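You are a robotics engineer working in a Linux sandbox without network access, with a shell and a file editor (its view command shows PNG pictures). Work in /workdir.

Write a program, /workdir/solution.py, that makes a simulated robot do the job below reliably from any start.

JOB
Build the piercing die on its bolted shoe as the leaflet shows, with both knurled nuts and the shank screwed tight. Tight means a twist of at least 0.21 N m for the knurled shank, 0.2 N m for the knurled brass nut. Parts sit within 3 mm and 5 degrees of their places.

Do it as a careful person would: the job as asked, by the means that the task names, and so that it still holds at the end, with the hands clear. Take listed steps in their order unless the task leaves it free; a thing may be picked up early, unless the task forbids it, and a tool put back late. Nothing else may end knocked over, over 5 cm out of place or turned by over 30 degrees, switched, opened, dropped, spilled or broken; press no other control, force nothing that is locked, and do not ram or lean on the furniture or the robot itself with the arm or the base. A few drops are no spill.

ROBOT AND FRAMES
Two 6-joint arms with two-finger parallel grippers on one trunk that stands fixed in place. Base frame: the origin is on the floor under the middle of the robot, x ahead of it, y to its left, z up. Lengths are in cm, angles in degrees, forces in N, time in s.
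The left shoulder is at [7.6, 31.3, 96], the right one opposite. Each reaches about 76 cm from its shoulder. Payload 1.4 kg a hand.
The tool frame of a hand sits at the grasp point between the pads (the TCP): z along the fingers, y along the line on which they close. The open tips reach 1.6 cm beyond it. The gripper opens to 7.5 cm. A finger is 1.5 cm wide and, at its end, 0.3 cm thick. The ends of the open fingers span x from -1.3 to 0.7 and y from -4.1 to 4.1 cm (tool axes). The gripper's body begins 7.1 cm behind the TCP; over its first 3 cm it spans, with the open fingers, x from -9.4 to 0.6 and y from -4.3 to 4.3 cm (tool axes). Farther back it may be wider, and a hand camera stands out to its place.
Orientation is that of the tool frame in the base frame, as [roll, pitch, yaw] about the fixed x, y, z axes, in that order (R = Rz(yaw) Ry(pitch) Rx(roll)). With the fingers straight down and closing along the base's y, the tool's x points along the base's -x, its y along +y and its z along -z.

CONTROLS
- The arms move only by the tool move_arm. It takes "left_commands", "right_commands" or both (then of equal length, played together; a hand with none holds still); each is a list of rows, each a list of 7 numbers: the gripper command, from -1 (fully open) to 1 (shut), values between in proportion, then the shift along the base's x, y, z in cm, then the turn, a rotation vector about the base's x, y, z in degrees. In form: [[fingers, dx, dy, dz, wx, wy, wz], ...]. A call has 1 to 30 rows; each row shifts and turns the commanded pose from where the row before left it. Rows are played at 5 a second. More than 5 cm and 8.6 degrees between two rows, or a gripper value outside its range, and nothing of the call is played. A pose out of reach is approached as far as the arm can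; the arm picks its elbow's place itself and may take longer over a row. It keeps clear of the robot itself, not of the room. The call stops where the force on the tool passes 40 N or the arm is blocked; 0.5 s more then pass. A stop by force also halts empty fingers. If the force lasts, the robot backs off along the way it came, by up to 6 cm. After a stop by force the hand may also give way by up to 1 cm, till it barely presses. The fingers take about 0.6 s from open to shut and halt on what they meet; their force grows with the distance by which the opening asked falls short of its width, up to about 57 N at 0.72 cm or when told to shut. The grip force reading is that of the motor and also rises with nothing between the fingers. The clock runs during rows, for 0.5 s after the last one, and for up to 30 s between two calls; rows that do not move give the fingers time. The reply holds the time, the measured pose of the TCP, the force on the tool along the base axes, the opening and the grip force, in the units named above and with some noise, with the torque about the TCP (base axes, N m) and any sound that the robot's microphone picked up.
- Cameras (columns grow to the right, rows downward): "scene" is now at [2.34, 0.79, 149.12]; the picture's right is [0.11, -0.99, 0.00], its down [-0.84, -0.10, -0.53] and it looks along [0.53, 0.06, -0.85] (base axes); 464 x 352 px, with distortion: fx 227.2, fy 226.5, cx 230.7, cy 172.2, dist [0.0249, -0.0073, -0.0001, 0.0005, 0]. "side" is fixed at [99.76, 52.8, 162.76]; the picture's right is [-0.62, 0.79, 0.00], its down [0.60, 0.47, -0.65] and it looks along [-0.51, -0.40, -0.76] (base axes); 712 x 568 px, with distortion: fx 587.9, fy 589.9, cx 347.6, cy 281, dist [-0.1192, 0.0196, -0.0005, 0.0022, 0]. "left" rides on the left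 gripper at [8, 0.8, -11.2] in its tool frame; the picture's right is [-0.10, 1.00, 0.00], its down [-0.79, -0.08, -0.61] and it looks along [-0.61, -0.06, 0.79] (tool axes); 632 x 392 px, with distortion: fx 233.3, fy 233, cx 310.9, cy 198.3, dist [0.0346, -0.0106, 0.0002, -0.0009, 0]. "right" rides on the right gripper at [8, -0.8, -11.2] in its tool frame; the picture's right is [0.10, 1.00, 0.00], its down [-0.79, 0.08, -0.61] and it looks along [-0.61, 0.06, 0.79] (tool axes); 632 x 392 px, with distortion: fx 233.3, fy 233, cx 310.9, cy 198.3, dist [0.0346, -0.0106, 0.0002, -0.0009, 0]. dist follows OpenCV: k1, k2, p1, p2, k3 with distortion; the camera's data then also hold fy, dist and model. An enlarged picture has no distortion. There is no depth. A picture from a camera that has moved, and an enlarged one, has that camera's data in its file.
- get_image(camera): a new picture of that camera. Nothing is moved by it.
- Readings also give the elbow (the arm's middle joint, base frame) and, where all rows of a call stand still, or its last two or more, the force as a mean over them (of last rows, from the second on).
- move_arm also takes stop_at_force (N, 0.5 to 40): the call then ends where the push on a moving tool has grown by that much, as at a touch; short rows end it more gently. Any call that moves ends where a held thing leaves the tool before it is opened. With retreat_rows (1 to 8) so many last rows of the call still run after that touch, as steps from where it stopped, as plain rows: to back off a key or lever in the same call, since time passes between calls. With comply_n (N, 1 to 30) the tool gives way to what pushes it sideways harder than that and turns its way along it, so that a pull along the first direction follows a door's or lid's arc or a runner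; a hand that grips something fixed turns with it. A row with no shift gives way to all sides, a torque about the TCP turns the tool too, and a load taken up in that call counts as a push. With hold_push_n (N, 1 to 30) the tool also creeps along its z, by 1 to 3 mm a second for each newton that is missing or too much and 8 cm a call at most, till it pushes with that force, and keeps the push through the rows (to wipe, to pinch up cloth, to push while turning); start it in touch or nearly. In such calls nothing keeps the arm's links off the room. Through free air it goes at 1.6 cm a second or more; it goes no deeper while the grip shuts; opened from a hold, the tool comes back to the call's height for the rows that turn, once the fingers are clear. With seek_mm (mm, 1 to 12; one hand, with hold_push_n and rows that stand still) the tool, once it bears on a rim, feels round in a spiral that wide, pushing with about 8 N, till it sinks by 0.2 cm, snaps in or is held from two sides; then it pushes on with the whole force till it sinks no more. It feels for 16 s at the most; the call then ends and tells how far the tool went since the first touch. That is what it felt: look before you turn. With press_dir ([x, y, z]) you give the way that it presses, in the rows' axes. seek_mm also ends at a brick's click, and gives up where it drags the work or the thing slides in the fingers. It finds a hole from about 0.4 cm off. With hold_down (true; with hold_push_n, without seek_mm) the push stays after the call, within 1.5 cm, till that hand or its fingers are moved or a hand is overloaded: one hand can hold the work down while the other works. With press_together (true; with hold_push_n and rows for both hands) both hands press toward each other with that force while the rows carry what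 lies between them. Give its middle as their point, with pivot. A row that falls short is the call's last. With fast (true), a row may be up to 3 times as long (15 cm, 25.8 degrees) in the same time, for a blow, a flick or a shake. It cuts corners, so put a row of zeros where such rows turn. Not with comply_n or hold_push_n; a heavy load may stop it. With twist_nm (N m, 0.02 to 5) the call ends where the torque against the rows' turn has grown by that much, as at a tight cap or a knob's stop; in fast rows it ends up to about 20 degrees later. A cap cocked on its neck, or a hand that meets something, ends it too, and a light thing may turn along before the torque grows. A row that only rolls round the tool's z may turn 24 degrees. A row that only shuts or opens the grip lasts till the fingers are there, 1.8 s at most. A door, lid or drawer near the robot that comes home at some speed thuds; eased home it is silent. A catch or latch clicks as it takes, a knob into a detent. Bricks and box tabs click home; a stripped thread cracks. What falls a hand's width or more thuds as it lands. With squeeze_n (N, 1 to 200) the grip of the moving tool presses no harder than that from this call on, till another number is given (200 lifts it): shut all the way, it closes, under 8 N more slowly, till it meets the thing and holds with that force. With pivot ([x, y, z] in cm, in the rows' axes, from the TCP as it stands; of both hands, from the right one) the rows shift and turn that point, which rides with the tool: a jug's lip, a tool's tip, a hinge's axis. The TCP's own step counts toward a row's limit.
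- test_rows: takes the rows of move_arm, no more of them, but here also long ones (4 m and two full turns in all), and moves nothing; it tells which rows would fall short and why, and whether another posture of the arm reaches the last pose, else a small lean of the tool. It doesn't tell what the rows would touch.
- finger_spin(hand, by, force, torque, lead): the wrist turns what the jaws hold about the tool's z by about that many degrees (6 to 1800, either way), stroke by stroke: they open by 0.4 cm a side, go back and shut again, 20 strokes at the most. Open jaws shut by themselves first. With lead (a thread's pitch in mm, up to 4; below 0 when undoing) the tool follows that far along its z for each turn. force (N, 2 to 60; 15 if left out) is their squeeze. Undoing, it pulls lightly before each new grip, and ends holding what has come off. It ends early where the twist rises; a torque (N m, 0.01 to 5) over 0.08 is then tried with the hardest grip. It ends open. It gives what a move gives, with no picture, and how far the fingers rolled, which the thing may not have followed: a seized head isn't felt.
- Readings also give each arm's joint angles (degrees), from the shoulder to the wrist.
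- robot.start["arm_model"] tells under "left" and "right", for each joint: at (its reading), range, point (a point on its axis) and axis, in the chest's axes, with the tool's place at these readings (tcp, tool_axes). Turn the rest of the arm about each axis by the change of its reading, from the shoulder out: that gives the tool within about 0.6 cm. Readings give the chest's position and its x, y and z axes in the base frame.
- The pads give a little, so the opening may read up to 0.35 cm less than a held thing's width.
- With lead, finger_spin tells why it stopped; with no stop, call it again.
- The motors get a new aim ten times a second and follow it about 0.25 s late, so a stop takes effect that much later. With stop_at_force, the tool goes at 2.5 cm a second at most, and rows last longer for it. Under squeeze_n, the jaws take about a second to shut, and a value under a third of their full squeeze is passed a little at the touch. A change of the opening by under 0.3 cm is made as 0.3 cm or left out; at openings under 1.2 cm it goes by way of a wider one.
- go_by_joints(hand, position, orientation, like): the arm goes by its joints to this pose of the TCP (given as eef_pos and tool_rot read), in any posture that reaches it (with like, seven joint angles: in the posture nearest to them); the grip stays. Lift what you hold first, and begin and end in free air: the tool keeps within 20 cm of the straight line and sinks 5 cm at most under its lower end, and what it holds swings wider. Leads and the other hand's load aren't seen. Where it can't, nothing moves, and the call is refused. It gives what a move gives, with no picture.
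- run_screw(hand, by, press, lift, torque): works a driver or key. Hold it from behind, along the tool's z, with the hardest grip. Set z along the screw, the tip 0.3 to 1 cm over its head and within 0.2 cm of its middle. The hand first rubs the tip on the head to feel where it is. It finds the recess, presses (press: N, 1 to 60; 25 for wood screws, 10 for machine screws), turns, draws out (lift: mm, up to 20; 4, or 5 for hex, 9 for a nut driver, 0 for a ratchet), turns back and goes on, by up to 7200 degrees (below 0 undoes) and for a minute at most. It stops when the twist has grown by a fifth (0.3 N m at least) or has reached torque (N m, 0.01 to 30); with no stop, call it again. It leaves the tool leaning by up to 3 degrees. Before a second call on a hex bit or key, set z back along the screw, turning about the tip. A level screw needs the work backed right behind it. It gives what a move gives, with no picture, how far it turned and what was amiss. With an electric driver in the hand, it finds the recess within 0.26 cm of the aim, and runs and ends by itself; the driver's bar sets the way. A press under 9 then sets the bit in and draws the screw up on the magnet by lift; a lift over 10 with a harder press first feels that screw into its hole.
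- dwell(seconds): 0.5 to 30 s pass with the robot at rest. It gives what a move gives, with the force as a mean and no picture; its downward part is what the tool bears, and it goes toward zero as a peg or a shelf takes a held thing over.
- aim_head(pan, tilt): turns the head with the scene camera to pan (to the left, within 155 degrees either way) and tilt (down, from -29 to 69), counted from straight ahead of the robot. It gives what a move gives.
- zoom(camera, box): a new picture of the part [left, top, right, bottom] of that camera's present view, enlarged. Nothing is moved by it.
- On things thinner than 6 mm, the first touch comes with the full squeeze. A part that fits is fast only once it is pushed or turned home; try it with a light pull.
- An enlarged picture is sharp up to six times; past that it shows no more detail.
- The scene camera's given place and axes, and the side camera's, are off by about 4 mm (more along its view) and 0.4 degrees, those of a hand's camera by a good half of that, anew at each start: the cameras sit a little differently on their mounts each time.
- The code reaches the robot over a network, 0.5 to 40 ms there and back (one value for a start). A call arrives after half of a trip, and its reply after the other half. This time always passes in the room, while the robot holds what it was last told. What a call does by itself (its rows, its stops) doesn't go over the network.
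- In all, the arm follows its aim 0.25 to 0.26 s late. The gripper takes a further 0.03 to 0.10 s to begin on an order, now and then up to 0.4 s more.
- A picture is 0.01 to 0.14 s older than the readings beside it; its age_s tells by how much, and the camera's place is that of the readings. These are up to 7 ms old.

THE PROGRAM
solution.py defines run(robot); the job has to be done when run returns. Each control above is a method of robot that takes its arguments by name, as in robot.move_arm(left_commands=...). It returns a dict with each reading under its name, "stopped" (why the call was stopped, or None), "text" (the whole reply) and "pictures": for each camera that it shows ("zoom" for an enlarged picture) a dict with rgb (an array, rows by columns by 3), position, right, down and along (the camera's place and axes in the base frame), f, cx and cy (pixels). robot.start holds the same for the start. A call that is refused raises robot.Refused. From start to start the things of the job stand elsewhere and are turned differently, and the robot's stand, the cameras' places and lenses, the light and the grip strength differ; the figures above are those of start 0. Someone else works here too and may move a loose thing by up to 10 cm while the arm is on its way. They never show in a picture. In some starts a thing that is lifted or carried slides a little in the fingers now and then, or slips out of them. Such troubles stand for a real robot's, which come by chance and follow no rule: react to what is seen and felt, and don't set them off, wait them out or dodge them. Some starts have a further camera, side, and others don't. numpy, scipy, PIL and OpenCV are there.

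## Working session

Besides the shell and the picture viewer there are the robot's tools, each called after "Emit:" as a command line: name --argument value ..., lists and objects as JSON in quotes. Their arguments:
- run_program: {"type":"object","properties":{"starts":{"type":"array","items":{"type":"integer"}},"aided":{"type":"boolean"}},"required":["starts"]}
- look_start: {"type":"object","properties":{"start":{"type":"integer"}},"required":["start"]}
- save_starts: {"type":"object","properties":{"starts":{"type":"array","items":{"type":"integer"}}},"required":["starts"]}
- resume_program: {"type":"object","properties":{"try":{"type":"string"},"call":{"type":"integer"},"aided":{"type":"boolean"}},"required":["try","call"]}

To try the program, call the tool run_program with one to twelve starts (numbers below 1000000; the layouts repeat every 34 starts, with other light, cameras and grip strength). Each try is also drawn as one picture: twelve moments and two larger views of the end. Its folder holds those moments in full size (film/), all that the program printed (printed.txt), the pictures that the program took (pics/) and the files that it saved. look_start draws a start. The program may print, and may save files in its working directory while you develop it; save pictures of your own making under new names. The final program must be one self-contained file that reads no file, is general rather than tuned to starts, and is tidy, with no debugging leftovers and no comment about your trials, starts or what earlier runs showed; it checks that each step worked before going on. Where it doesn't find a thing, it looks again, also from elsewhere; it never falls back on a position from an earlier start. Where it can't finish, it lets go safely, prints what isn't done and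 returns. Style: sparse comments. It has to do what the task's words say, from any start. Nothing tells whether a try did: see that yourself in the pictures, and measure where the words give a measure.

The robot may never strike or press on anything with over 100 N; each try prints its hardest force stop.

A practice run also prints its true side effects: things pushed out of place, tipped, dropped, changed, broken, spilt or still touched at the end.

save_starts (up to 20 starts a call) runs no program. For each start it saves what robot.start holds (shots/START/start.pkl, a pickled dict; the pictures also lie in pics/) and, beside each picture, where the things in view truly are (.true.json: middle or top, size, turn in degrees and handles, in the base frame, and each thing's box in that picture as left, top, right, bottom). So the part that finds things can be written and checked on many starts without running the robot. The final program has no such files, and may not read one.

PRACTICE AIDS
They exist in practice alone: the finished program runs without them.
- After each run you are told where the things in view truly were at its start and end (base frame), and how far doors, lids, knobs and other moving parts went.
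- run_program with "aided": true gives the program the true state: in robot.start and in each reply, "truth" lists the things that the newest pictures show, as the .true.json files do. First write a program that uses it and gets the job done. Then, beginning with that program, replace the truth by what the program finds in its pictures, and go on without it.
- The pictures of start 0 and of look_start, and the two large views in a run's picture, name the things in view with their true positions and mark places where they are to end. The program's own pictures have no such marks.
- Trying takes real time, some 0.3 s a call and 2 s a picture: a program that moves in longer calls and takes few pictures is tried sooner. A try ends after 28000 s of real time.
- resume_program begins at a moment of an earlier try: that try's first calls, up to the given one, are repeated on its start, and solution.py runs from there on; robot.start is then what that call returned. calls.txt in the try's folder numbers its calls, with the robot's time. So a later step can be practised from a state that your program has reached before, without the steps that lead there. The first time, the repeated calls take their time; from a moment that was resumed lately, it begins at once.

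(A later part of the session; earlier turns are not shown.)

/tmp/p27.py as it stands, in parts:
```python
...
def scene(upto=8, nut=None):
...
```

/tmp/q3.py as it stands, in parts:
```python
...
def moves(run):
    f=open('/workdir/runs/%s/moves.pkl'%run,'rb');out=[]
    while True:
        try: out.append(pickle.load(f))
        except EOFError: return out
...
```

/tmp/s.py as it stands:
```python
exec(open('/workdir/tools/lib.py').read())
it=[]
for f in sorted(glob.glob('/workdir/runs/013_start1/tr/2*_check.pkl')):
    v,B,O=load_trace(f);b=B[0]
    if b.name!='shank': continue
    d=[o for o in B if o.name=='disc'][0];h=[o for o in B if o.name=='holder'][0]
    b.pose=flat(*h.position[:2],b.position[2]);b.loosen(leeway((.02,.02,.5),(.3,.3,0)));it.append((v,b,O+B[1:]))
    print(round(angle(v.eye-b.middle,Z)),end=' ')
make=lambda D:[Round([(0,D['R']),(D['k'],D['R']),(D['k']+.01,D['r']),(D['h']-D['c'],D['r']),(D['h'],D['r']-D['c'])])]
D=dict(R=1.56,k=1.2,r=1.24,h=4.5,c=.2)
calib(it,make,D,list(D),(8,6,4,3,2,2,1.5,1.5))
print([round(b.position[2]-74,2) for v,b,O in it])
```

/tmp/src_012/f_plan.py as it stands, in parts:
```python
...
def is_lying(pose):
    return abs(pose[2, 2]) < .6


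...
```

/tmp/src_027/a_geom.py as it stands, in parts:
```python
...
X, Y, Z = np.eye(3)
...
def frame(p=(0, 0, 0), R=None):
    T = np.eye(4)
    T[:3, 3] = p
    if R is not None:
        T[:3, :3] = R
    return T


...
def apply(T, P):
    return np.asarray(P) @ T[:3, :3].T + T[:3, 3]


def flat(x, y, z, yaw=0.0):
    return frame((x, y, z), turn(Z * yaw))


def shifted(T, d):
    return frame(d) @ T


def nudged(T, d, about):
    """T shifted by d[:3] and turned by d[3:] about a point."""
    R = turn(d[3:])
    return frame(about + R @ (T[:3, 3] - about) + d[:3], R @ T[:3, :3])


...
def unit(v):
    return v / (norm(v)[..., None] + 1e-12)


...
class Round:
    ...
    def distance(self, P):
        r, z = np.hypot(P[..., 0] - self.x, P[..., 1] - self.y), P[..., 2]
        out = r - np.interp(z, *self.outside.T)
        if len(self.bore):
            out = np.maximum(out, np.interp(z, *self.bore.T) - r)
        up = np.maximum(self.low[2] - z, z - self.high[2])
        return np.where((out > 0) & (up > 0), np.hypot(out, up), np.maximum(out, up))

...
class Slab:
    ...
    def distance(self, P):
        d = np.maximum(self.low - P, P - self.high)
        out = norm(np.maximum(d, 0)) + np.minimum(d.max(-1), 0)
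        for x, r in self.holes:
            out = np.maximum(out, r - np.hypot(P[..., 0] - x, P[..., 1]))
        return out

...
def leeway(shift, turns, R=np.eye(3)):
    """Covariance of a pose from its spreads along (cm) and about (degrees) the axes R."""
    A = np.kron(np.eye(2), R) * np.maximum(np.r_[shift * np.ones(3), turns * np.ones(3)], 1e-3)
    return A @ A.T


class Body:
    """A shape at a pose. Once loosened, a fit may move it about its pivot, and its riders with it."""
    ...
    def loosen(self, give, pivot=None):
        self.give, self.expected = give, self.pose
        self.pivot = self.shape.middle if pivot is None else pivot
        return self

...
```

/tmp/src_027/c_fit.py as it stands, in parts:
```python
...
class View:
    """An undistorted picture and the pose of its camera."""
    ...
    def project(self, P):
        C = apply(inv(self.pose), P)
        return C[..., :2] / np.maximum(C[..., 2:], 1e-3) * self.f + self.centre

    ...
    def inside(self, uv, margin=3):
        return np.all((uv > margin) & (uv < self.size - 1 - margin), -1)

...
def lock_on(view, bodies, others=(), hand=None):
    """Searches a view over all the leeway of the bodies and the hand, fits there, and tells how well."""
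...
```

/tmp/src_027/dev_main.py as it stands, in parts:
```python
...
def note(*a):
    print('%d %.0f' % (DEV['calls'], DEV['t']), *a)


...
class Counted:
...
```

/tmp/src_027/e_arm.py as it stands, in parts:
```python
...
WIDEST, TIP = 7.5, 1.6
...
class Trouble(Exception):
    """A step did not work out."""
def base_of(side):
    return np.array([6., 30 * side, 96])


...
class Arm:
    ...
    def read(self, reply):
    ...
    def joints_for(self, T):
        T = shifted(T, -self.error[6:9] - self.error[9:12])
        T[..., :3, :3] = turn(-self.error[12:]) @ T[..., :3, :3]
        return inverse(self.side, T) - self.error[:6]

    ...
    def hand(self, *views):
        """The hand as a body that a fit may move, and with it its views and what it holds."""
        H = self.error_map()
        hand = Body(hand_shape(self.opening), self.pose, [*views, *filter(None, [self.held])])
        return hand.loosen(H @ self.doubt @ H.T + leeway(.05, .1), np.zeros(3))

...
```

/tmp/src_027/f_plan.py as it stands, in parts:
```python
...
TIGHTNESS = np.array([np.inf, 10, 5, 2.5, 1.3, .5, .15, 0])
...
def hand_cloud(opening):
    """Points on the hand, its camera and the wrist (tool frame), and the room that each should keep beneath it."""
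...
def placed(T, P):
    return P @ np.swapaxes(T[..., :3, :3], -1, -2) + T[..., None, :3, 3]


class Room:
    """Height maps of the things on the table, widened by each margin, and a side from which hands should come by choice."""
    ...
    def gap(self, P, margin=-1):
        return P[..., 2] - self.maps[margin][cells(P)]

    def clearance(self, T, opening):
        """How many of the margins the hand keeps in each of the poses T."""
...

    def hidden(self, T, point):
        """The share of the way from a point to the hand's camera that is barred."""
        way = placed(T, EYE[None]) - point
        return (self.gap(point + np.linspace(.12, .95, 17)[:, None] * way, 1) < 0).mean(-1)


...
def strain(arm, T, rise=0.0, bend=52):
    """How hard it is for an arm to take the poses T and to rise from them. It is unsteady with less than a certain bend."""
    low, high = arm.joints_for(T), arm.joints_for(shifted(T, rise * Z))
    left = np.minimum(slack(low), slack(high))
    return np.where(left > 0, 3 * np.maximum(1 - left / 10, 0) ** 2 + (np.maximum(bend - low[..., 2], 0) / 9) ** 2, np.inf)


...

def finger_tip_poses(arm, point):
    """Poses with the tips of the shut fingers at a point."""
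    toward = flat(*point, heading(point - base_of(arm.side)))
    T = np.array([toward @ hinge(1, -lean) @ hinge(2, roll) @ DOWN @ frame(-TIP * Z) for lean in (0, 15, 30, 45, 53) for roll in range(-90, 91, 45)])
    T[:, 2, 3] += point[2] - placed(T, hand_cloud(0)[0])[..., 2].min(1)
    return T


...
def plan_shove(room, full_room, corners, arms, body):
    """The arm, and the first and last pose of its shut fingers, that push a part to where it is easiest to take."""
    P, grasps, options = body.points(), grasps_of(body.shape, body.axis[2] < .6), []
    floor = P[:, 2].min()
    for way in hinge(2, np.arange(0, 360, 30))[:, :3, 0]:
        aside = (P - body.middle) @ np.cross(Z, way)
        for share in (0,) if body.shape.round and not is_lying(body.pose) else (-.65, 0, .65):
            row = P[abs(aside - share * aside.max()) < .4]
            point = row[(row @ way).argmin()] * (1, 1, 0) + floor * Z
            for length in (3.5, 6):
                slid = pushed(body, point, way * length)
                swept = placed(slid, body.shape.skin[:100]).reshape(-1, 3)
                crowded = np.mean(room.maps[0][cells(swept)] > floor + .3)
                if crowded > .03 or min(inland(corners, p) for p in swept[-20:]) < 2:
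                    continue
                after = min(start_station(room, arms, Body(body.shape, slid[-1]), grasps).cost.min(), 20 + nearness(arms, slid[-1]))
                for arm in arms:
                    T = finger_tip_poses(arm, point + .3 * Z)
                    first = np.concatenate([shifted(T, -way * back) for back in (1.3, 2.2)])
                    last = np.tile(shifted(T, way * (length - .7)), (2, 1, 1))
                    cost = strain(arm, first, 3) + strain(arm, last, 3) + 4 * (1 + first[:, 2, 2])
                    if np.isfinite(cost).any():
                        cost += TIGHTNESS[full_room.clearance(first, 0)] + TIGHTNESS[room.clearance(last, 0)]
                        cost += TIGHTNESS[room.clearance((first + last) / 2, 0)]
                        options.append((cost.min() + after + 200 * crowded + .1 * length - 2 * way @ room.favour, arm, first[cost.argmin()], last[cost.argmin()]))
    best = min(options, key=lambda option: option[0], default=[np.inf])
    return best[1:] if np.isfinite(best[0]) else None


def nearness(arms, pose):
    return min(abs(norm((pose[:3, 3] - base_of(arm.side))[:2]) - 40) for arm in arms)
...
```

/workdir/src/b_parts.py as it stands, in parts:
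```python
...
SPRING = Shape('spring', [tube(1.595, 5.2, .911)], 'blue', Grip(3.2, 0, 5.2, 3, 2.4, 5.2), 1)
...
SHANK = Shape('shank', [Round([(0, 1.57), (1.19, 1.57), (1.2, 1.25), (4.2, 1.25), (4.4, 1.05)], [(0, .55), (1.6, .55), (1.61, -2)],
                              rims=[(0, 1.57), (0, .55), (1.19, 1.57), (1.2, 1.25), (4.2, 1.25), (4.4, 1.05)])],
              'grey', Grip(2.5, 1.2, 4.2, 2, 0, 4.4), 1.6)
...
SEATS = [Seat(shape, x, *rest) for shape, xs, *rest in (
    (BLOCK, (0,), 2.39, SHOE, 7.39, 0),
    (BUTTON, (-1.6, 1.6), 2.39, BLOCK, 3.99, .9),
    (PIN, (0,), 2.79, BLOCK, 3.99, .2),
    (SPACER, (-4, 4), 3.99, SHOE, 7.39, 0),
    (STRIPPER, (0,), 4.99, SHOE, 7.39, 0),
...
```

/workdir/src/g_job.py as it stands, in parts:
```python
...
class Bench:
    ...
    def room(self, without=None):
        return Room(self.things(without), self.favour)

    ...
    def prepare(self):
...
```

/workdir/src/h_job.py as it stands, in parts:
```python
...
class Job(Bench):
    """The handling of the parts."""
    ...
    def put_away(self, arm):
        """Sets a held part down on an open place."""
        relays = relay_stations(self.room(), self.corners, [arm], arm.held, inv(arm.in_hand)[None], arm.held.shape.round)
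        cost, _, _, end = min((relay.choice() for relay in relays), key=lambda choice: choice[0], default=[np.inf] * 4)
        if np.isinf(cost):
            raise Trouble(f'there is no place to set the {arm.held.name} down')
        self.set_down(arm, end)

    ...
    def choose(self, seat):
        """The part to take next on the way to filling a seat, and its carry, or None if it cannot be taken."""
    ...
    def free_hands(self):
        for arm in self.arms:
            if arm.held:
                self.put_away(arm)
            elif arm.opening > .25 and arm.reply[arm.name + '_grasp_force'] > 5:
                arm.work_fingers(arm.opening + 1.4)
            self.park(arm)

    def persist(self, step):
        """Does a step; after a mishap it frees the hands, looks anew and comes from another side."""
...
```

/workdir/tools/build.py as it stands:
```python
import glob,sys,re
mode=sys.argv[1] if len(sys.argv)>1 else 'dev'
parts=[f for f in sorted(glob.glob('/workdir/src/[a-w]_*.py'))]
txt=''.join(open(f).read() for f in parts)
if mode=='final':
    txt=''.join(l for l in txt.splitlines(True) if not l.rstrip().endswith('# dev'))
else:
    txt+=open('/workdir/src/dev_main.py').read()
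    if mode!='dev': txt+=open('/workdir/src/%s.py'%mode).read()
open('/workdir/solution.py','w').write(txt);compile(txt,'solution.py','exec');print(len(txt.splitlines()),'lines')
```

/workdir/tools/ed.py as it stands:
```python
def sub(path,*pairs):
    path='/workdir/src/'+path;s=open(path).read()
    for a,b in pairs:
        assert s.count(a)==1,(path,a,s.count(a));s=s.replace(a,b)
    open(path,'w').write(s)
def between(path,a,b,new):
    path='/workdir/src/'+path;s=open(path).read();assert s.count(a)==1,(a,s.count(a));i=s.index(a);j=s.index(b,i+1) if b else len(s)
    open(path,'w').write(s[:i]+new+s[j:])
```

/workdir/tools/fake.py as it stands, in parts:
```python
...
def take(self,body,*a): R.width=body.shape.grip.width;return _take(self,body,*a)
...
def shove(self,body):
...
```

```bash
cd /workdir && cat > /tmp/e.py <<'E'
exec(open('/workdir/tools/ed.py').read())
sub('f_plan.py',
('''def finger_tip_poses(arm, point):
''','''def finger_tip_poses(arm, point, leans=(0, 15, 30, 45, 53)):
'''),
('''for lean in (0, 15, 30, 45, 53) for roll''','''for lean in leans for roll'''),
('''    best = min(options, key=lambda option: option[0], default=[np.inf])
    return best[1:] if np.isfinite(best[0]) else None


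def nearness(''','''    if nearness(arms, body.pose) > 24:
        options += [(20 + nearness(arms, body.pose), *rake) for rake in rakes(room, arms, body)]
    best = min(options, key=lambda option: option[0], default=[np.inf])
    return best[1:] if np.isfinite(best[0]) else None


def rakes(room, arms, body):
    """Arms and poses with which shut fingers reach as far as they can over the top of a part, and draw it nearer."""
    centre, outline_only = apply(body.pose, body.shape.centre), Room([body])
    for arm in arms:
        out = unit((centre - base_of(arm.side)) * (1, 1, 0))
        first = np.concatenate([finger_tip_poses(arm, centre + beyond * out, (45, 53, 60, 64)) for beyond in np.arange(0, 4.1, .25)])
        first[:, 2, 3] += np.maximum(-outline_only.gap(placed(first, hand_cloud(0)[0]), 0).min(1), 0)
        last = shifted(first, -6 * out)
        cost = strain(arm, first, 3) + 10 * placed(first, TIP * Z[None])[:, 0, 2]
        cost += sum(TIGHTNESS[room.clearance(T, 0)] for T in (first, last))
        if np.isfinite(cost).any():
            yield arm, first[cost.argmin()], last[cost.argmin()]


def nearness('''))
E
python3 /tmp/e.py; sed -i 's/outline_only/alone/g' src/f_plan.py; cat > /tmp/rk.py <<'E'
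__name__='x';exec(open('/tmp/p27.py').read())
job=scene(len(SEATS)-1);b=job.loose[0];p0=b.pose
for dx in (.4,-1,-2.5,-4,-6):
  for yaw in (0,60,120,240):
    b.pose=nudged(p0,np.r_[dx,0,0,0,0,yaw],apply(p0,SHANK.centre))
    _,c=job.choose(SEATS[-1])
    if c: print(dx,yaw,'carry %.1f'%c.cost);continue
    t=time.time();pl=plan_shove(job.room(b),job.room(),job.corners,job.arms,b)
    if not pl: print(dx,yaw,'none');continue
    arm,f,l=pl;print(dx,yaw,'centre',apply(b.pose,SHANK.centre),'tip',apply(f,TIP*Z),'>',apply(l,TIP*Z),'z',f[:3,2],'q',arm.joints_for(f),'%.1fs'%(time.time()-t))
E
python3 /tmp/rk.py; cat src/x_rack.py
```

```text
0.4 0 centre [ 78.75 -36.75  75.48] tip [ 80.25 -36.89  76.75] > [ 74.27 -36.33  76.75] z [ 0.89 -0.08 -0.44] q [-0.98 86.64 39.37 -9.94 -3.89 88.1 ] 1.2s
0.4 60 centre [ 78.75 -36.75  75.48] tip [ 79.5  -36.82  76.87] > [ 73.53 -36.26  76.87] z [ 0.89 -0.08 -0.44] q [ -0.92  83.36  46.09 -13.39  -3.94  88.08] 1.1s
0.4 120 centre [ 78.75 -36.75  75.48] tip [ 79.75 -36.84  76.75] > [ 73.78 -36.29  76.75] z [ 0.89 -0.08 -0.44] q [ -0.94  84.53  43.9  -12.36  -3.92  88.08] 1.4s
0.4 240 centre [ 78.75 -36.75  75.48] tip [ 78.75 -36.75  76.95] > [ 72.78 -36.2   76.95] z [ 0.89 -0.08 -0.44] q [ -9.74  80.72  51.62 -16.27   3.99 -88.05] 1.1s
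-1 0 centre [ 77.35 -36.75  75.48] tip [ 79.35 -36.94  76.54] > [ 73.37 -36.37  76.54] z [ 0.89 -0.08 -0.44] q [ -9.8   83.43  46.78 -14.15   3.95 -88.07] 1.3s
-1 60 centre [ 77.35 -36.75  75.48] tip [ 80.09 -37.01  76.51] > [ 74.12 -36.44  76.51] z [ 0.89 -0.08 -0.44] q [ -1.07  86.45  40.37 -10.76  -3.9   88.1 ] 1.4s
-1 120 centre [ 77.35 -36.75  75.48] tip [ 79.35 -36.94  76.44] > [ 73.37 -36.37  76.44] z [ 0.89 -0.08 -0.44] q [ -1.01  83.62  46.65 -14.2   -3.95  88.07] 1.2s
-1 240 carry 18.4
-2.5 0 centre [ 75.85 -36.75  75.48] tip [ 74.7  -39.5   74.76] > [ 74.7  -32.    74.76] z [ 0.79 -0.08 -0.6 ] q [-11.41  76.3   49.78   1.05   4.27 -41.78] 1.6s
-2.5 60 centre [ 75.85 -36.75  75.48] tip [ 78.31 -39.95  74.47] > [ 75.81 -35.62  74.47] z [ 0.79 -0.09 -0.6 ] q [-12.48  89.68  28.4    9.07   4.81 -86.36] 1.4s
-2.5 120 centre [ 75.85 -36.75  75.48] tip [ 74.95 -33.58  74.47] > [ 74.95 -41.08  74.47] z [ 0.8  -0.07 -0.6 ] q [ -7.12  73.58  62.72  -9.28   1.85 -88.6 ] 1.5s
-2.5 240 carry 12.8
-4 0 centre [ 74.35 -36.75  75.48] tip [ 75.76 -41.03  74.47] > [ 75.76 -36.03  74.47] z [ 0.79 -0.1  -0.6 ] q [-13.91  78.9   51.15  -2.86   5.35 -85.96] 1.4s
-4 60 carry 24.7
-4 120 centre [ 74.35 -36.75  75.48] tip [ 73.45 -33.58  74.45] > [ 73.45 -41.08  74.45] z [ 0.7  -0.06 -0.71] q [ 1.98 72.78 57.41  5.02 -4.86 85.12] 1.5s
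-4 240 carry 11.6
-6 0 centre [ 72.35 -36.75  75.48] tip [ 71.58 -41.26  74.45] > [ 74.08 -36.93  74.45] z [ 0.7  -0.1  -0.71] q [-14.83  70.09  63.11   2.     4.84 -85.15] 1.6s
-6 60 carry 16.6
-6 120 centre [ 72.35 -36.75  75.48] tip [ 73.45 -32.3   74.77] > [ 73.45 -39.8   74.77] z [ 0.8  -0.05 -0.6 ] q [-1.55 70.89 58.54 -2.41 -1.81 -1.36] 1.8s
-6 240 carry 10.1


def run(robot):
    robot.start = {**robot.start, 'pictures': {n: robot.get_image(camera=n)['pictures'][n] for n in ('left', 'right')}}
    robot = Counted(robot)
    try:
        job = Job(robot)
        for arm in job.arms:
            arm.work_fingers(WIDEST)
        job.prepare()
        job.loose = [b for b in job.loose if not (b.shape is PILLAR and b.position[2] < 75)] + [b for b in job.loose if b.shape is PILLAR and b.position[2] < 75]
        for seat in SEATS[9:11]:
            job.persist(partial(job.fit, seat))
        job.free_hands()
    except Exception:
        traceback.print_exc(file=sys.stdout)


PATIENCE = 450
```

```bash
cd /workdir && cat > src/x_far.py <<'E'


def run(robot):
    robot = Counted(robot)
    try:
        job = Job(robot)
        job.prepare()

        def fetch():
            for _ in range(10):
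                body, carry = job.choose(SEATS[-1])
                note('SHANK at', body.middle, body.axis, carry and carry.cost)
                if not carry:
                    job.shove(body)
                elif job.take(body, carry):
                    return job.put_away(carry.arm)
            raise Trouble('not fetched')
        job.persist(fetch)
        job.free_hands()
        note('fetched')
    except Exception:
        traceback.print_exc(file=sys.stdout)


PATIENCE = 300
E
python3 tools/build.py x_far
```

```text
2512 lines
```

Emit:
run_program --starts '[27,61]'

```text
start 27: the program ran to its end; ended at 373 s after 291 calls; force stops 0; side effects: none; picture: runs/029_start27/film.png
truly, at the start (base frame, cm): black die block middle [40.2, -4.3, 74.8], turned 14.0 degrees; yellow stripper plate middle [44.4, 8.3, 74.4], turned -124.0 degrees; short locating pin middle [47.1, 31.6, 75.0], turned 21.0 degrees; red punch holder middle [35.7, -26.9, 76.2], turned -86.0 degrees; black backing disc middle [44.3, -51.6, 74.4], turned 47.0 degrees; guide pillar middle [54.5, 38.6, 80.0], turned -66.0 degrees; steel die button middle [44.1, 37.3, 74.8], turned 26.0 degrees; green spacer middle [75.6, 45.6, 74.5], turned 95.0 degrees; blue die spring middle [65.4, -39.6, 76.6], turned 38.0 degrees; brass guide bush middle [58.3, -33.2, 75.2], turned 42.0 degrees; piercing punch middle [58.4, 29.9, 77.2], turned -66.0 degrees; guide pillar middle [56.6, 34.0, 80.0], turned -66.0 degrees; steel die button middle [40.8, 45.6, 74.8], turned -40.0 degrees; green spacer middle [37.0, 23.3, 74.5], turned 2.0 degrees; blue die spring middle [43.7, -12.2, 76.6], turned 51.0 degrees; brass guide bush middle [43.9, -33.6, 75.2], turned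 34.0 degrees
truly, at the end (base frame, cm): black die block middle [40.2, -4.3, 74.8], turned 14.0 degrees; yellow stripper plate middle [44.4, 8.3, 74.4], turned -124.0 degrees; short locating pin middle [47.1, 31.6, 75.0], turned 21.0 degrees; red punch holder middle [35.7, -26.9, 76.2], turned -86.0 degrees; black backing disc middle [44.3, -51.6, 74.4], turned 47.0 degrees; guide pillar middle [54.5, 38.6, 80.0], turned -66.0 degrees; steel die button middle [44.1, 37.3, 74.8], turned 26.0 degrees; green spacer middle [75.6, 45.6, 74.5], turned 95.0 degrees; blue die spring middle [64.3, -38.5, 76.6], turned 59.0 degrees; brass guide bush middle [58.3, -33.2, 75.2], turned 42.0 degrees; piercing punch middle [58.4, 29.9, 77.2], turned -66.0 degrees; guide pillar middle [56.6, 34.0, 80.0], turned -66.0 degrees; steel die button middle [40.8, 45.6, 74.8], turned -40.0 degrees; green spacer middle [37.0, 23.3, 74.5], turned 2.0 degrees; blue die spring middle [43.7, -12.2, 76.6], turned 51.0 degrees; brass guide bush middle [43.9, -33.6, 75.2], turned 34.0 degrees

start 61: the program ran to its end; ended at 273 s after 189 calls; force stops 0; side effects: none; picture: runs/029_start61/film.png
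truly, at the start (base frame, cm): black die block middle [40.2, -4.2, 74.8], turned 14.0 degrees; yellow stripper plate middle [44.4, 8.3, 74.4], turned -124.0 degrees; short locating pin middle [47.1, 31.6, 75.0], turned 21.0 degrees; red punch holder middle [35.7, -26.9, 76.2], turned -86.0 degrees; black backing disc middle [44.4, -51.6, 74.4], turned 47.0 degrees; guide pillar middle [54.5, 38.6, 80.0], turned -66.0 degrees; steel die button middle [44.1, 37.3, 74.8], turned 26.0 degrees; green spacer middle [75.6, 45.6, 74.5], turned 95.0 degrees; blue die spring middle [65.4, -39.5, 76.6], turned 38.0 degrees; brass guide bush middle [58.4, -33.2, 75.2], turned 42.0 degrees; piercing punch middle [58.4, 29.9, 77.2], turned -66.0 degrees; guide pillar middle [56.6, 34.0, 80.0], turned -66.0 degrees; steel die button middle [40.8, 45.6, 74.8], turned -40.0 degrees; green spacer middle [37.0, 23.3, 74.5], turned 2.0 degrees; blue die spring middle [43.7, -12.2, 76.6], turned 51.0 degrees; brass guide bush middle [44.0, -33.6, 75.2], turned 34.0 degrees
truly, at the end (base frame, cm): black die block middle [40.2, -4.2, 74.8], turned 14.0 degrees; yellow stripper plate middle [44.4, 8.3, 74.4], turned -124.0 degrees; short locating pin middle [47.1, 31.6, 75.0], turned 21.0 degrees; red punch holder middle [35.7, -26.9, 76.2], turned -86.0 degrees; black backing disc middle [44.4, -51.6, 74.4], turned 47.0 degrees; guide pillar middle [54.5, 38.6, 80.0], turned -66.0 degrees; steel die button middle [44.1, 37.3, 74.8], turned 26.0 degrees; green spacer middle [75.6, 45.6, 74.5], turned 95.0 degrees; blue die spring middle [65.4, -39.5, 76.6], turned 38.0 degrees; brass guide bush middle [58.4, -33.2, 75.2], turned 42.0 degrees; piercing punch middle [58.4, 29.9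, 77.2], turned -66.0 degrees; guide pillar middle [56.6, 34.0, 80.0], turned -66.0 degrees; steel die button middle [40.8, 45.6, 74.8], turned -40.0 degrees; green spacer middle [37.0, 23.3, 74.5], turned 2.0 degrees; blue die spring middle [43.7, -12.2, 76.6], turned 51.0 degrees; brass guide bush middle [44.0, -33.6, 75.2], turned 34.0 degrees
```

```bash
cd /workdir; for s in 27 61; do echo == $s; grep -v "^ *[0-9]* *[0-9]* *move\|found [^s]\|found s[^h]\|found shoe" runs/029_start$s/log.txt | cut -c1-190 | tail -n +12 | head -90; done
```

```text
== 27
61 79 survey for ['shank']
61 79   found shank 0.69 [ 77.73 -34.78  75.69] [ 0.46 -0.88 -0.1 ]
61 79 SHANK at [ 78.73 -36.73  75.46] [ 0.46 -0.88 -0.1 ] None
61 79 SHOVE shank right [ 78.2  -36.5   77.67] [ 72.22 -35.97  77.67] [ 0.9  -0.08 -0.44]
85 108 survey for ['shank']
85 108   found shank 0.69 [ 76.97 -35.24  75.69] [ 0.5  -0.86 -0.1 ]
85 108 SHANK at [ 78.08 -37.12  75.46] [ 0.5  -0.86 -0.1 ] None
85 108 SHOVE shank right [ 78.78 -37.02  77.18] [ 72.81 -36.44  77.18] [ 0.89 -0.09 -0.44]
109 138 survey for ['shank']
109 138   found shank 0.64 [ 75.54 -36.21  75.69] [ 0.57 -0.82 -0.1 ]
109 138 SHANK at [ 76.79 -38.    75.46] [ 0.57 -0.82 -0.1 ] None
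111 152   look shank 0.74 body [ 0.14  0.08 -0.   -0.07 -0.05  0.56] hand [-0.01  0.05  0.12  0.58  0.38 -0.02]
111 152 SHOVE shank right [ 77.67 -37.85  77.13] [ 71.7  -37.2   77.13] [ 0.86 -0.09 -0.5 ]
135 174 survey for ['shank']
135 174   found shank 0.66 [ 73.83 -36.86  75.69] [ 0.6  -0.79 -0.1 ]
135 174 SHANK at [ 75.15 -38.6   75.46] [ 0.6  -0.79 -0.1 ] None
137 187   look shank 0.75 body [ 0.08  0.05 -0.   -0.05 -0.04 -0.11] hand [-0.02  0.01  0.17  0.36  0.22 -0.01]
137 187 SHOVE shank right [ 74.33 -42.89  75.72] [ 74.33 -35.39  75.72] [ 0.79 -0.12 -0.6 ]
161 205 survey for ['shank']
161 205   found shank 0.67 [ 76.58 -33.8   75.69] [ 0.18 -0.98 -0.1 ]
161 205 SHANK at [ 76.97 -35.96  75.46] [ 0.18 -0.98 -0.1 ] None
163 220   look shank 0.69 body [ 0.08 -0.    0.   -0.03 -0.01 -0.36] hand [-0.03  0.   -0.    0.22  0.05 -0.  ]
163 220 SHOVE shank right [ 78.13 -35.84  77.25] [ 72.15 -35.36  77.25] [ 0.86 -0.07 -0.5 ]
187 241 survey for ['shank']
187 241   found shank 0.69 [ 74.1  -34.33  75.69] [ 0.26 -0.96 -0.1 ]
187 241 SHANK at [ 74.66 -36.45  75.46] [ 0.26 -0.96 -0.1 ] None
189 252   look shank 0.75 body [ 0.05  0.07 -0.   -0.02 -0.01  0.16] hand [-0.02 -0.04  0.06  0.14  0.02 -0.02]
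189 252 SHOVE shank right [ 74.92 -40.39  75.72] [ 71.17 -33.9   75.72] [ 0.79 -0.1  -0.6 ]
213 273 survey for ['shank']
213 273   found shank 0.63 [ 74.45 -29.33  75.69] [-0.2  -0.97 -0.1 ]
213 273 SHANK at [ 74.01 -31.47  75.46] [-0.2  -0.97 -0.1 ] None
216 287   look shank 0.72 body [ 0.08 -0.03 -0.    0.05 -0.01  0.51] hand [-0.04  0.02  0.14 -0.34  0.08 -0.  ]
216 287 SHOVE shank right [ 71.95 -27.26  75.72] [ 74.45 -31.59  75.72] [ 0.8   0.01 -0.6 ]
240 308 survey for ['shank']
240 308   found shank 0.65 [ 79.2  -32.37  75.69] [-0.58 -0.81 -0.1 ]
240 308 SHANK at [ 77.93 -34.15  75.46] [-0.58 -0.81 -0.1 ] None
240 308 SHOVE shank right [ 78.61 -34.01  77.88] [ 72.62 -33.68  77.88] [ 0.9  -0.05 -0.44]
265 338 survey for ['shank']
265 338   found shank 0.65 [ 77.55 -31.42  75.69] [-0.48 -0.87 -0.1 ]
265 338 SHANK at [ 76.48 -33.33  75.46] [-0.48 -0.87 -0.1 ] None
267 351   look shank 0.74 body [ 0.11  0.03 -0.    0.   -0.    0.19] hand [-0.06 -0.02  0.09 -0.04  0.01 -0.01]
267 351 SHOVE shank right [ 75.95 -36.68  75.72] [ 72.65 -30.97  75.72] [ 0.8  -0.06 -0.6 ]
291 372 survey for ['shank']
291 372   found shank 0.61 [ 78.31 -30.07  75.69] [-0.87 -0.48 -0.1 ]
Trying again: not fetched
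291 372 TROUBLE 
Traceback (most recent call last):
  File "solution.py", line 2505, in run
    job.persist(fetch)
    ~~~~~~~~~~~^^^^^^^
  File "solution.py", line 2378, in persist
    raise Trouble('the job has taken too long')
<run_path>.Trouble: the job has taken too long
== 61
57 80 survey for ['shank']
57 80   found shank 0.74 [ 77.92 -35.07  75.69] [ 0.47 -0.88 -0.1 ]
57 80 SHANK at [ 78.95 -37.    75.46] [ 0.47 -0.88 -0.1 ] None
57 80 SHOVE shank right [ 78.92 -36.82  77.46] [ 72.94 -36.26  77.46] [ 0.89 -0.08 -0.44]
79 109 survey for ['shank']
79 109   found shank 0.73 [ 77.15 -35.57  75.69] [ 0.53 -0.84 -0.1 ]
79 109 SHANK at [ 78.31 -37.42  75.46] [ 0.53 -0.84 -0.1 ] None
79 109 SHOVE shank right [ 78.51 -37.28  77.36] [ 72.54 -36.68  77.36] [ 0.89 -0.09 -0.44]
101 137 survey for ['shank']
101 137   found shank 0.68 [ 75.71 -36.54  75.69] [ 0.58 -0.81 -0.1 ]
101 137 SHANK at [ 76.98 -38.32  75.46] [ 0.58 -0.81 -0.1 ] None
103 151   look shank 0.78 body [-0.01  0.13 -0.   -0.06 -0.04 -0.22] hand [ 0.1   0.02  0.11  0.54  0.31 -0.01]
103 151 SHOVE shank right [ 77.96 -38.15  77.04] [ 72.   -37.47  77.04] [ 0.86 -0.1  -0.5 ]
125 172 survey for ['shank']
125 172   found shank 0.69 [ 73.84 -37.05  75.69] [ 0.6  -0.79 -0.1 ]
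125 172 SHANK at [ 75.15 -38.8   75.46] [ 0.6  -0.79 -0.1 ] None
127 184   look shank 0.81 body [ 0.07  0.13 -0.   -0.04 -0.03  0.06] hand [-0.03 -0.05  0.13  0.28  0.19 -0.03]
127 184 SHOVE shank right [ 74.32 -43.01  75.73] [ 74.32 -38.01  75.73] [ 0.79 -0.12 -0.6 ]
149 203 survey for ['shank']
149 203   found shank 0.60 [ 73.48 -35.4   75.69] [ 0.74 -0.66 -0.1 ]
149 203 SHANK at [ 75.11 -36.86  75.46] [ 0.74 -0.66 -0.1 ] None
151 215   look shank 0.80 body [-0.01  0.09 -0.   -0.04 -0.05 -0.48] hand [ 0.02 -0.02  0.12  0.28  0.28 -0.02]
151 215 SHOVE shank right [ 74.35 -32.14  75.43] [ 71.85 -36.47  75.43] [ 0.8  -0.05 -0.6 ]
173 236 survey for ['shank']
173 236   found shank 0.79 [ 72.12 -40.24  75.69] [ 0.98 -0.19 -0.1 ]
173 236 SHANK at [ 74.26 -40.66  75.46] [ 0.98 -0.19 -0.1 ] 26.308856943756552
176 251   look shank 0.67 body [-0.01  0.11  0.    0.    0.01 -0.61] hand [-0.02 -0.08 -0.01 -0.04 -0.1   0.01]
180 257   before grip [-0.05 -0.    0.03  0.02  0.37 -0.05]
181 258   gripped 2.39 56.1 [ 0.13 -0.04  0.38 -0.03 -0.09 -0.1 ]
186 266   set down [ 0.07  0.06 -0.1   0.    0.04  0.09]
187 267   set down [ 0.32 -0.13 -0.1  -0.33 -0.92 -0.12]
189 272 fetched
```

```bash
cd /workdir && cat > /tmp/sp.py <<'E'
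__name__='x';exec(open('/tmp/p27.py').read())
import json
from PIL import Image
d='/workdir/runs/029_start27'
fs=sorted(glob.glob(d+'/pics/*.png'),key=lambda f:int(os.path.basename(f).split('_')[0]))
def pic(f):
    j=json.load(open(f[:-4]+'.json')); j['rgb']=np.array(Image.open(f).convert('RGB')); return j
sp=Body(SPRING,flat(64.96,-39.92,74))
for f in fs:
    j=json.load(open(f[:-4]+'.json'))
    if 'zoom' in f and j['position'][2]>135:
        v=View(pic(f))
        if v.inside(v.project(sp.middle),40):
            b=Body(SPRING,sp.pose).loosen(leeway((1,1,0),0));s=lock_on(v,[b]);print(os.path.basename(f),'%.2f'%s,b.position)
f=open(d+'/moves.pkl','rb');k=0
while True:
    try: name,kw,r=pickle.load(f)
    except EOFError: break
    T=frame(r['right_eef_pos'],Rotation.from_euler('xyz',r['right_tool_rot'],degrees=True).as_matrix())
    P=apply(T,hand_cloud(0)[0]);dd=Body(SPRING,flat(65.4,-39.6,74)).distance(P)
    if dd.min()<3: print('t %.0f'%r['t'],T[:3,3],'d %.1f'%dd.min(),'pt',hand_cloud(0)[0][dd.argmin()])
E
python3 /tmp/sp.py
```

```text
011_zoom.png 1.01 [ 64.95 -39.92  74.  ]
057_zoom.png 1.01 [ 64.95 -39.92  74.  ]
084_zoom.png 1.01 [ 64.95 -39.92  74.  ]
111_zoom.png 1.01 [ 64.95 -39.92  74.  ]
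140_zoom.png 1.01 [ 64.95 -39.92  74.  ]
168_zoom.png 0.99 [ 64.2 -38.7  74. ]
196_zoom.png 0.99 [ 64.2 -38.7  74. ]
224_zoom.png 0.99 [ 64.2 -38.7  74. ]
253_zoom.png 0.99 [ 64.2 -38.7  74. ]
279_zoom.png 0.99 [ 63.88 -38.87  74.  ]
306_zoom.png 0.99 [ 63.88 -38.87  74.  ]
t 67 [ 79.15 -36.03  77.99] d 1.8 pt [  5.    2.  -11.5]
t 70 [ 72.93 -35.6   77.76] d 2.1 pt [ 1.    3.29 -6.1 ]
t 72 [ 73.36 -36.01  79.78] d 1.8 pt [ 1.   4.6 -6.1]
t 96 [ 78.83 -36.35  78.02] d 1.8 pt [  5.    2.  -11.5]
t 100 [ 72.69 -35.42  77.8 ] d 2.2 pt [ 1.    3.29 -6.1 ]
t 101 [ 73.17 -35.65  80.05] d 2.0 pt [ 1.   4.6 -6.1]
t 126 [ 79.59 -36.98  77.66] d 1.6 pt [  3.   2. -12.]
t 130 [ 73.29 -36.02  77.38] d 1.7 pt [ 1.   4.6 -6.1]
t 131 [ 73.64 -36.37  79.56] d 1.5 pt [ 1.   4.6 -6.1]
t 159 [ 78.03 -37.36  81.06] d 2.8 pt [ 1.   4.6 -8.8]
t 162 [ 78.35 -37.87  77.53] d 1.8 pt [ 1.   4.6 -8.8]
t 165 [ 72.59 -36.9   78.35] d 0.9 pt [ 1.    3.29 -6.1 ]
t 167 [ 72.81 -37.3   80.44] d 0.5 pt [ 1.   4.6 -6.1]
t 191 [ 74.35 -43.17  77.96] d 1.4 pt [  7.   -2.  -10.3]
t 193 [ 74.99 -42.32  76.15] d 0.9 pt [  5.   -2.  -11.5]
t 197 [ 74.95 -35.24  76.78] d 1.3 pt [-1.7 -4.6 -6.1]
t 198 [ 74.98 -35.91  79.58] d 1.6 pt [ 1.  -4.6 -6.1]
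t 229 [ 78.59 -35.25  77.67] d 2.2 pt [  5.    2.  -11.5]
t 232 [ 72.89 -35.18  78.39] d 2.4 pt [ 1.    3.29 -6.1 ]
t 234 [ 73.42 -35.51  80.63] d 2.2 pt [ 1.   4.6 -6.1]
t 259 [ 74.93 -40.58  78.49] d 1.9 pt [ 1.   4.6 -8.8]
t 261 [ 75.32 -40.2   75.77] d 0.4 pt [ 1.    1.97 -8.8 ]
t 265 [ 72.07 -34.12  76.3 ] d 2.9 pt [ 1.   -3.29 -6.1 ]
t 299 [ 74.75 -31.71  75.77] d 2.9 pt [-3.05 -4.6  -6.1 ]
t 326 [ 79.07 -34.37  77.96] d 1.4 pt [ -0.89  -6.63 -15.  ]
t 330 [ 72.99 -33.79  77.76] d 0.1 pt [-3.05 -4.6  -6.1 ]
t 331 [ 73.23 -33.49  80.1 ] d 1.7 pt [-0.35 -4.6  -6.1 ]
t 358 [ 76.03 -37.    78.54] d 1.4 pt [ 1.  -4.6 -8.8]
t 360 [ 76.76 -36.11  75.78] d 0.8 pt [ 1.  -4.6 -8.8]
t 364 [ 73.52 -31.03  75.9 ] d 2.0 pt [-5.75 -4.6  -6.1 ]
t 365 [ 73.58 -31.73  77.89] d 2.5 pt [-3.05 -4.6  -6.1 ]
```

```bash
cd /workdir && cat > /tmp/e.py <<'E'
exec(open('/workdir/tools/ed.py').read())
sub('f_plan.py',
('''                        cost += TIGHTNESS[full_room.clearance(first, 0)] + TIGHTNESS[room.clearance(last, 0)]
                        cost += TIGHTNESS[room.clearance((first + last) / 2, 0)]
''','''                        cost += TIGHTNESS[full_room.clearance(first, 0)] + 2 * room.tightness(first, last)
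'''),
('''    if nearness(arms, body.pose) > 24:
        options += [(20 + nearness(arms, body.pose), *rake) for rake in rakes(room, arms, body)]
''','''    # A far part is raked in if no push makes it takeable, or if it might roll farther off.
    if nearness(arms, body.pose) > 24:
        cost = 0 if body.shape.round and is_lying(body.pose) else 20 + nearness(arms, body.pose)
        options += [(cost, *rake) for rake in rakes(room, arms, body)]
'''),
('''        last = shifted(first, -6 * out)
        cost = strain(arm, first, 3) + 10 * placed(first, TIP * Z[None])[:, 0, 2]
        cost += sum(TIGHTNESS[room.clearance(T, 0)] for T in (first, last))
''','''        last = shifted(first, -5 * out)
        cost = strain(arm, first, 3) + 10 * placed(first, TIP * Z[None])[:, 0, 2] + 3 * room.tightness(first, last)
'''),
('''    def hidden(self, T, point):
''','''    def tightness(self, first, last):
        """The cost of the narrowest place on straight ways of the shut hand."""
        return TIGHTNESS[np.min([self.clearance(T, 0) for T in np.linspace(first, last, 6)], 0)]

    def hidden(self, T, point):
'''))
E
python3 /tmp/e.py; sed -n '/^def plan_shove/,/^def lifted/p' src/f_plan.py; sed -i 's/^job=scene(len(SEATS)-1);b=job.loose\[0\]/job=scene(0);b=next(b for b in job.loose if b.shape is SHANK)/; s/for yaw in (0,60,120,240)/for yaw in (0,30,-60)/' /tmp/rk.py; python3 /tmp/rk.py
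```

```text
def plan_shove(room, full_room, corners, arms, body):
    """The arm, and the first and last pose of its shut fingers, that push a part to where it is easiest to take."""
    P, grasps, options = body.points(), grasps_of(body.shape, body.axis[2] < .6), []
    floor = P[:, 2].min()
    for way in hinge(2, np.arange(0, 360, 30))[:, :3, 0]:
        aside = (P - body.middle) @ np.cross(Z, way)
        for share in (0,) if body.shape.round and not is_lying(body.pose) else (-.65, 0, .65):
            row = P[abs(aside - share * aside.max()) < .4]
            point = row[(row @ way).argmin()] * (1, 1, 0) + floor * Z
            for length in (3.5, 6):
                slid = pushed(body, point, way * length)
                swept = placed(slid, body.shape.skin[:100]).reshape(-1, 3)
                crowded = np.mean(room.maps[0][cells(swept)] > floor + .3)
                if crowded > .03 or min(inland(corners, p) for p in swept[-20:]) < 2:
                    continue
                after = min(start_station(room, arms, Body(body.shape, slid[-1]), grasps).cost.min(), 20 + nearness(arms, slid[-1]))
                for arm in arms:
                    T = finger_tip_poses(arm, point + .3 * Z)
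                    first = np.concatenate([shifted(T, -way * back) for back in (1.3, 2.2)])
                    last = np.tile(shifted(T, way * (length - .7)), (2, 1, 1))
                    cost = strain(arm, first, 3) + strain(arm, last, 3) + 4 * (1 + first[:, 2, 2])
                    if np.isfinite(cost).any():
                        cost += TIGHTNESS[full_room.clearance(first, 0)] + 2 * room.tightness(first, last)
                        options.append((cost.min() + after + 200 * crowded + .1 * length - 2 * way @ room.favour, arm, first[cost.argmin()], last[cost.argmin()]))
    # A far part is raked in if no push makes it takeable, or if it might roll farther off.
    if nearness(arms, body.pose) > 24:
        cost = 0 if body.shape.round and is_lying(body.pose) else 20 + nearness(arms, body.pose)
        options += [(cost, *rake) for rake in rakes(room, arms, body)]
    best = min(options, key=lambda option: option[0], default=[np.inf])
    return best[1:] if np.isfinite(best[0]) else None


def rakes(room, arms, body):
    """Arms and poses with which shut fingers reach as far as they can over the top of a part, and draw it nearer."""
    centre, alone = apply(body.pose, body.shape.centre), Room([body])
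    for arm in arms:
        out = unit((centre - base_of(arm.side)) * (1, 1, 0))
        first = np.concatenate([finger_tip_poses(arm, centre + beyond * out, (45, 53, 60, 64)) for beyond in np.arange(0, 4.1, .25)])
        first[:, 2, 3] += np.maximum(-alone.gap(placed(first, hand_cloud(0)[0]), 0).min(1), 0)
        last = shifted(first, -5 * out)
        cost = strain(arm, first, 3) + 10 * placed(first, TIP * Z[None])[:, 0, 2] + 3 * room.tightness(first, last)
        if np.isfinite(cost).any():
            yield arm, first[cost.argmin()], last[cost.argmin()]


def nearness(arms, pose):
    return min(abs(norm((pose[:3, 3] - base_of(arm.side))[:2]) - 40) for arm in arms)


def lifted(arm, q, level, inward=0.0):
0.4 0 centre [ 78.75 -36.75  75.48] tip [ 80.25 -36.89  76.75] > [ 75.27 -36.43  76.75] z [ 0.89 -0.08 -0.44] q [-0.98 86.64 39.37 -9.94 -3.89 88.1 ] 1.1s
0.4 30 centre [ 78.75 -36.75  75.48] tip [ 79.75 -36.84  76.87] > [ 74.77 -36.38  76.87] z [ 0.89 -0.08 -0.44] q [ -0.94  84.32  44.06 -12.31  -3.92  88.08] 0.9s
0.4 -60 centre [ 78.75 -36.75  75.48] tip [ 78.75 -36.75  76.95] > [ 73.78 -36.29  76.95] z [ 0.89 -0.08 -0.44] q [ -0.86  80.72  51.62 -16.27  -3.99  88.05] 0.8s
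-1 0 centre [ 77.35 -36.75  75.48] tip [ 79.35 -36.94  76.44] > [ 74.37 -36.47  76.44] z [ 0.86 -0.08 -0.5 ] q [-1.06 84.11 41.65 -5.68 -3.76 87.82] 1.5s
-1 30 centre [ 77.35 -36.75  75.48] tip [ 79.59 -36.96  76.57] > [ 74.62 -36.49  76.57] z [ 0.89 -0.08 -0.44] q [ -1.03  84.3   44.84 -13.07  -3.93  88.08] 1.6s
-1 -60 centre [ 77.35 -36.75  75.48] tip [ 77.35 -36.75  76.94] > [ 72.38 -36.28  76.94] z [ 0.86 -0.08 -0.5 ] q [ -0.9   76.55  56.59 -13.07  -3.9   87.75] 1.2s
-2.5 0 centre [ 75.85 -36.75  75.48] tip [ 78.59 -37.01  75.89] > [ 73.62 -36.53  75.89] z [ 0.79 -0.08 -0.6 ] q [-1.21 85.56 33.65  7.86 -3.44 87.4 ] 1.1s
-2.5 30 centre [ 75.85 -36.75  75.48] tip [ 78.84 -37.04  76.31] > [ 73.86 -36.56  76.31] z [ 0.86 -0.08 -0.5 ] q [-1.14 82.36 45.69 -7.98 -3.8  87.8 ] 1.1s
-2.5 -60 centre [ 75.85 -36.75  75.48] tip [ 79.84 -37.13  76.29] > [ 74.86 -36.65  76.29] z [ 0.86 -0.08 -0.5 ] q [-1.21 86.78 36.35 -3.06 -3.73 87.84] 1.1s
-4 0 centre [ 74.35 -36.75  75.48] tip [ 77.84 -37.09  75.69] > [ 72.86 -36.6   75.69] z [ 0.79 -0.08 -0.6 ] q [-1.27 82.08 41.41  3.6  -3.49 87.37] 1.7s
-4 30 carry 32.0
-4 -60 centre [ 74.35 -36.75  75.48] tip [ 78.34 -37.14  75.96] > [ 73.36 -36.65  75.96] z [ 0.79 -0.08 -0.6 ] q [-1.31 84.06 36.62  6.4  -3.46 87.39] 2.2s
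-6 0 centre [ 72.35 -36.75  75.48] tip [ 75.09 -37.03  75.63] > [ 70.12 -36.52  75.63] z [ 0.7  -0.07 -0.71] q [-1.36 76.68 46.34 12.07 -3.14 86.85] 1.8s
-6 30 centre [ 72.35 -36.75  75.48] tip [ 76.33 -37.15  75.73] > [ 71.36 -36.65  75.73] z [ 0.79 -0.08 -0.6 ] q [-1.33 76.61 52.87 -2.4  -3.58 87.3 ] 2.0s
-6 -60 centre [ 72.35 -36.75  75.48] tip [ 76.33 -37.15  75.96] > [ 71.36 -36.65  75.96] z [ 0.79 -0.08 -0.6 ] q [-1.33 76.27 53.02 -2.21 -3.58 87.3 ] 2.2s
```

```bash
cd /workdir && python3 tools/build.py x_try; f(){ SCENE=$2 python3 tools/fake.py $1; grep "CLEAR\|Trying\|Stopped\|Not done\|is built\|SHOVE\|screened\|^[0-9 ]* \(SHANK\)" /tmp/fake_start$1/log.txt | cut -c1-170; }; (f 0 /tmp/sc0.pkl > /tmp/o0.txt 2>&1 & f 2 /tmp/sc2.pkl > /tmp/o1.txt 2>&1 & wait); 
# blind grasp path: no early clearing
sed -i 's/^BULKY = .*/BULKY = ()/' solution.py; (f 3 /tmp/sc0.pkl > /tmp/o2.txt 2>&1 & f 9 "" > /tmp/o3.txt 2>&1 & wait); cat /tmp/o[0-3].txt
```

```text
2507 lines
0 t 1197 pics 274 calls 863
144 193 SHOVE spacer left [75.18 41.91 75.73] [71.43 48.41 75.73] [ 0.78  0.16 -0.6 ]
170 234 CLEAR nut ('right cost 4.3', array([ 34., -47.,  74.]), array([0., 0., 1.]))
663 904 SHOVE shank right [ 78.91 -36.8   77.24] [ 73.94 -36.34  77.24] [ 0.89 -0.08 -0.44]
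672 932 SHOVE shank right [ 76.26 -35.41  76.62] [ 71.27 -35.02  76.62] [ 0.8  -0.06 -0.6 ]
678 949 SHANK 0 right cost 19.2 tilt -120 elbow 34/126 [ 70.14 -33.91  75.69] [ 0.43 -0.89 -0.1 ] [ 37.01 -37.72  75.69]
697 979 SHANK 0 right cost 7.4 tilt 58 elbow 85/91 [ 37.03 -37.71  75.69] [ 0.5   0.86 -0.1 ] final
The die is built, with both nuts and the shank tight.
2 t 1095 pics 258 calls 800
121 162 SHOVE spacer left [75.18 41.91 75.73] [71.43 48.41 75.73] [ 0.78  0.16 -0.6 ]
146 202 CLEAR disc None
148 205 SHOVE disc right [67.33 -4.67 75.84] [64.83 -0.34 75.84] [ 0.64  0.29 -0.71]
157 234 CLEAR shank ('right cost 4.6', array([ 43.01, -49.72,  75.69]), array([ 0.5 ,  0.86, -0.1 ]))
174 259 CLEAR disc ('left cost 4.0', array([35., -5., 74.]), array([0., 0., 1.]))
644 888 SHANK 0 right cost 7.4 tilt 58 elbow 67/91 [ 42.97 -49.71  75.69] [ 0.5   0.86 -0.1 ] final
The die is built, with both nuts and the shank tight.
3 t 1065 pics 255 calls 795
132 174 SHOVE spacer left [75.18 41.91 75.73] [71.43 48.41 75.73] [ 0.78  0.16 -0.6 ]
269 366   screened
604 781 SHOVE shank right [ 78.91 -36.8   77.24] [ 73.94 -36.34  77.24] [ 0.89 -0.08 -0.44]
612 809 SHOVE shank right [ 76.26 -35.41  76.62] [ 71.27 -35.02  76.62] [ 0.8  -0.06 -0.6 ]
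618 825 SHANK 0 right cost 19.2 tilt -120 elbow 34/126 [ 70.14 -33.91  75.69] [ 0.43 -0.89 -0.1 ] [ 37.01 -37.72  75.69]
637 856 SHANK 0 right cost 7.4 tilt 58 elbow 85/91 [ 37.11 -37.78  75.69] [ 0.5   0.86 -0.1 ] final
The die is built, with both nuts and the shank tight.
9 t 1019 pics 257 calls 789
634 831 SHANK 0 right cost 7.0 tilt -48 elbow 51/58 [ 72.95 -45.95  75.64] [-0.85  0.51 -0.1 ] final
The die is built, with both nuts and the shank tight.
```

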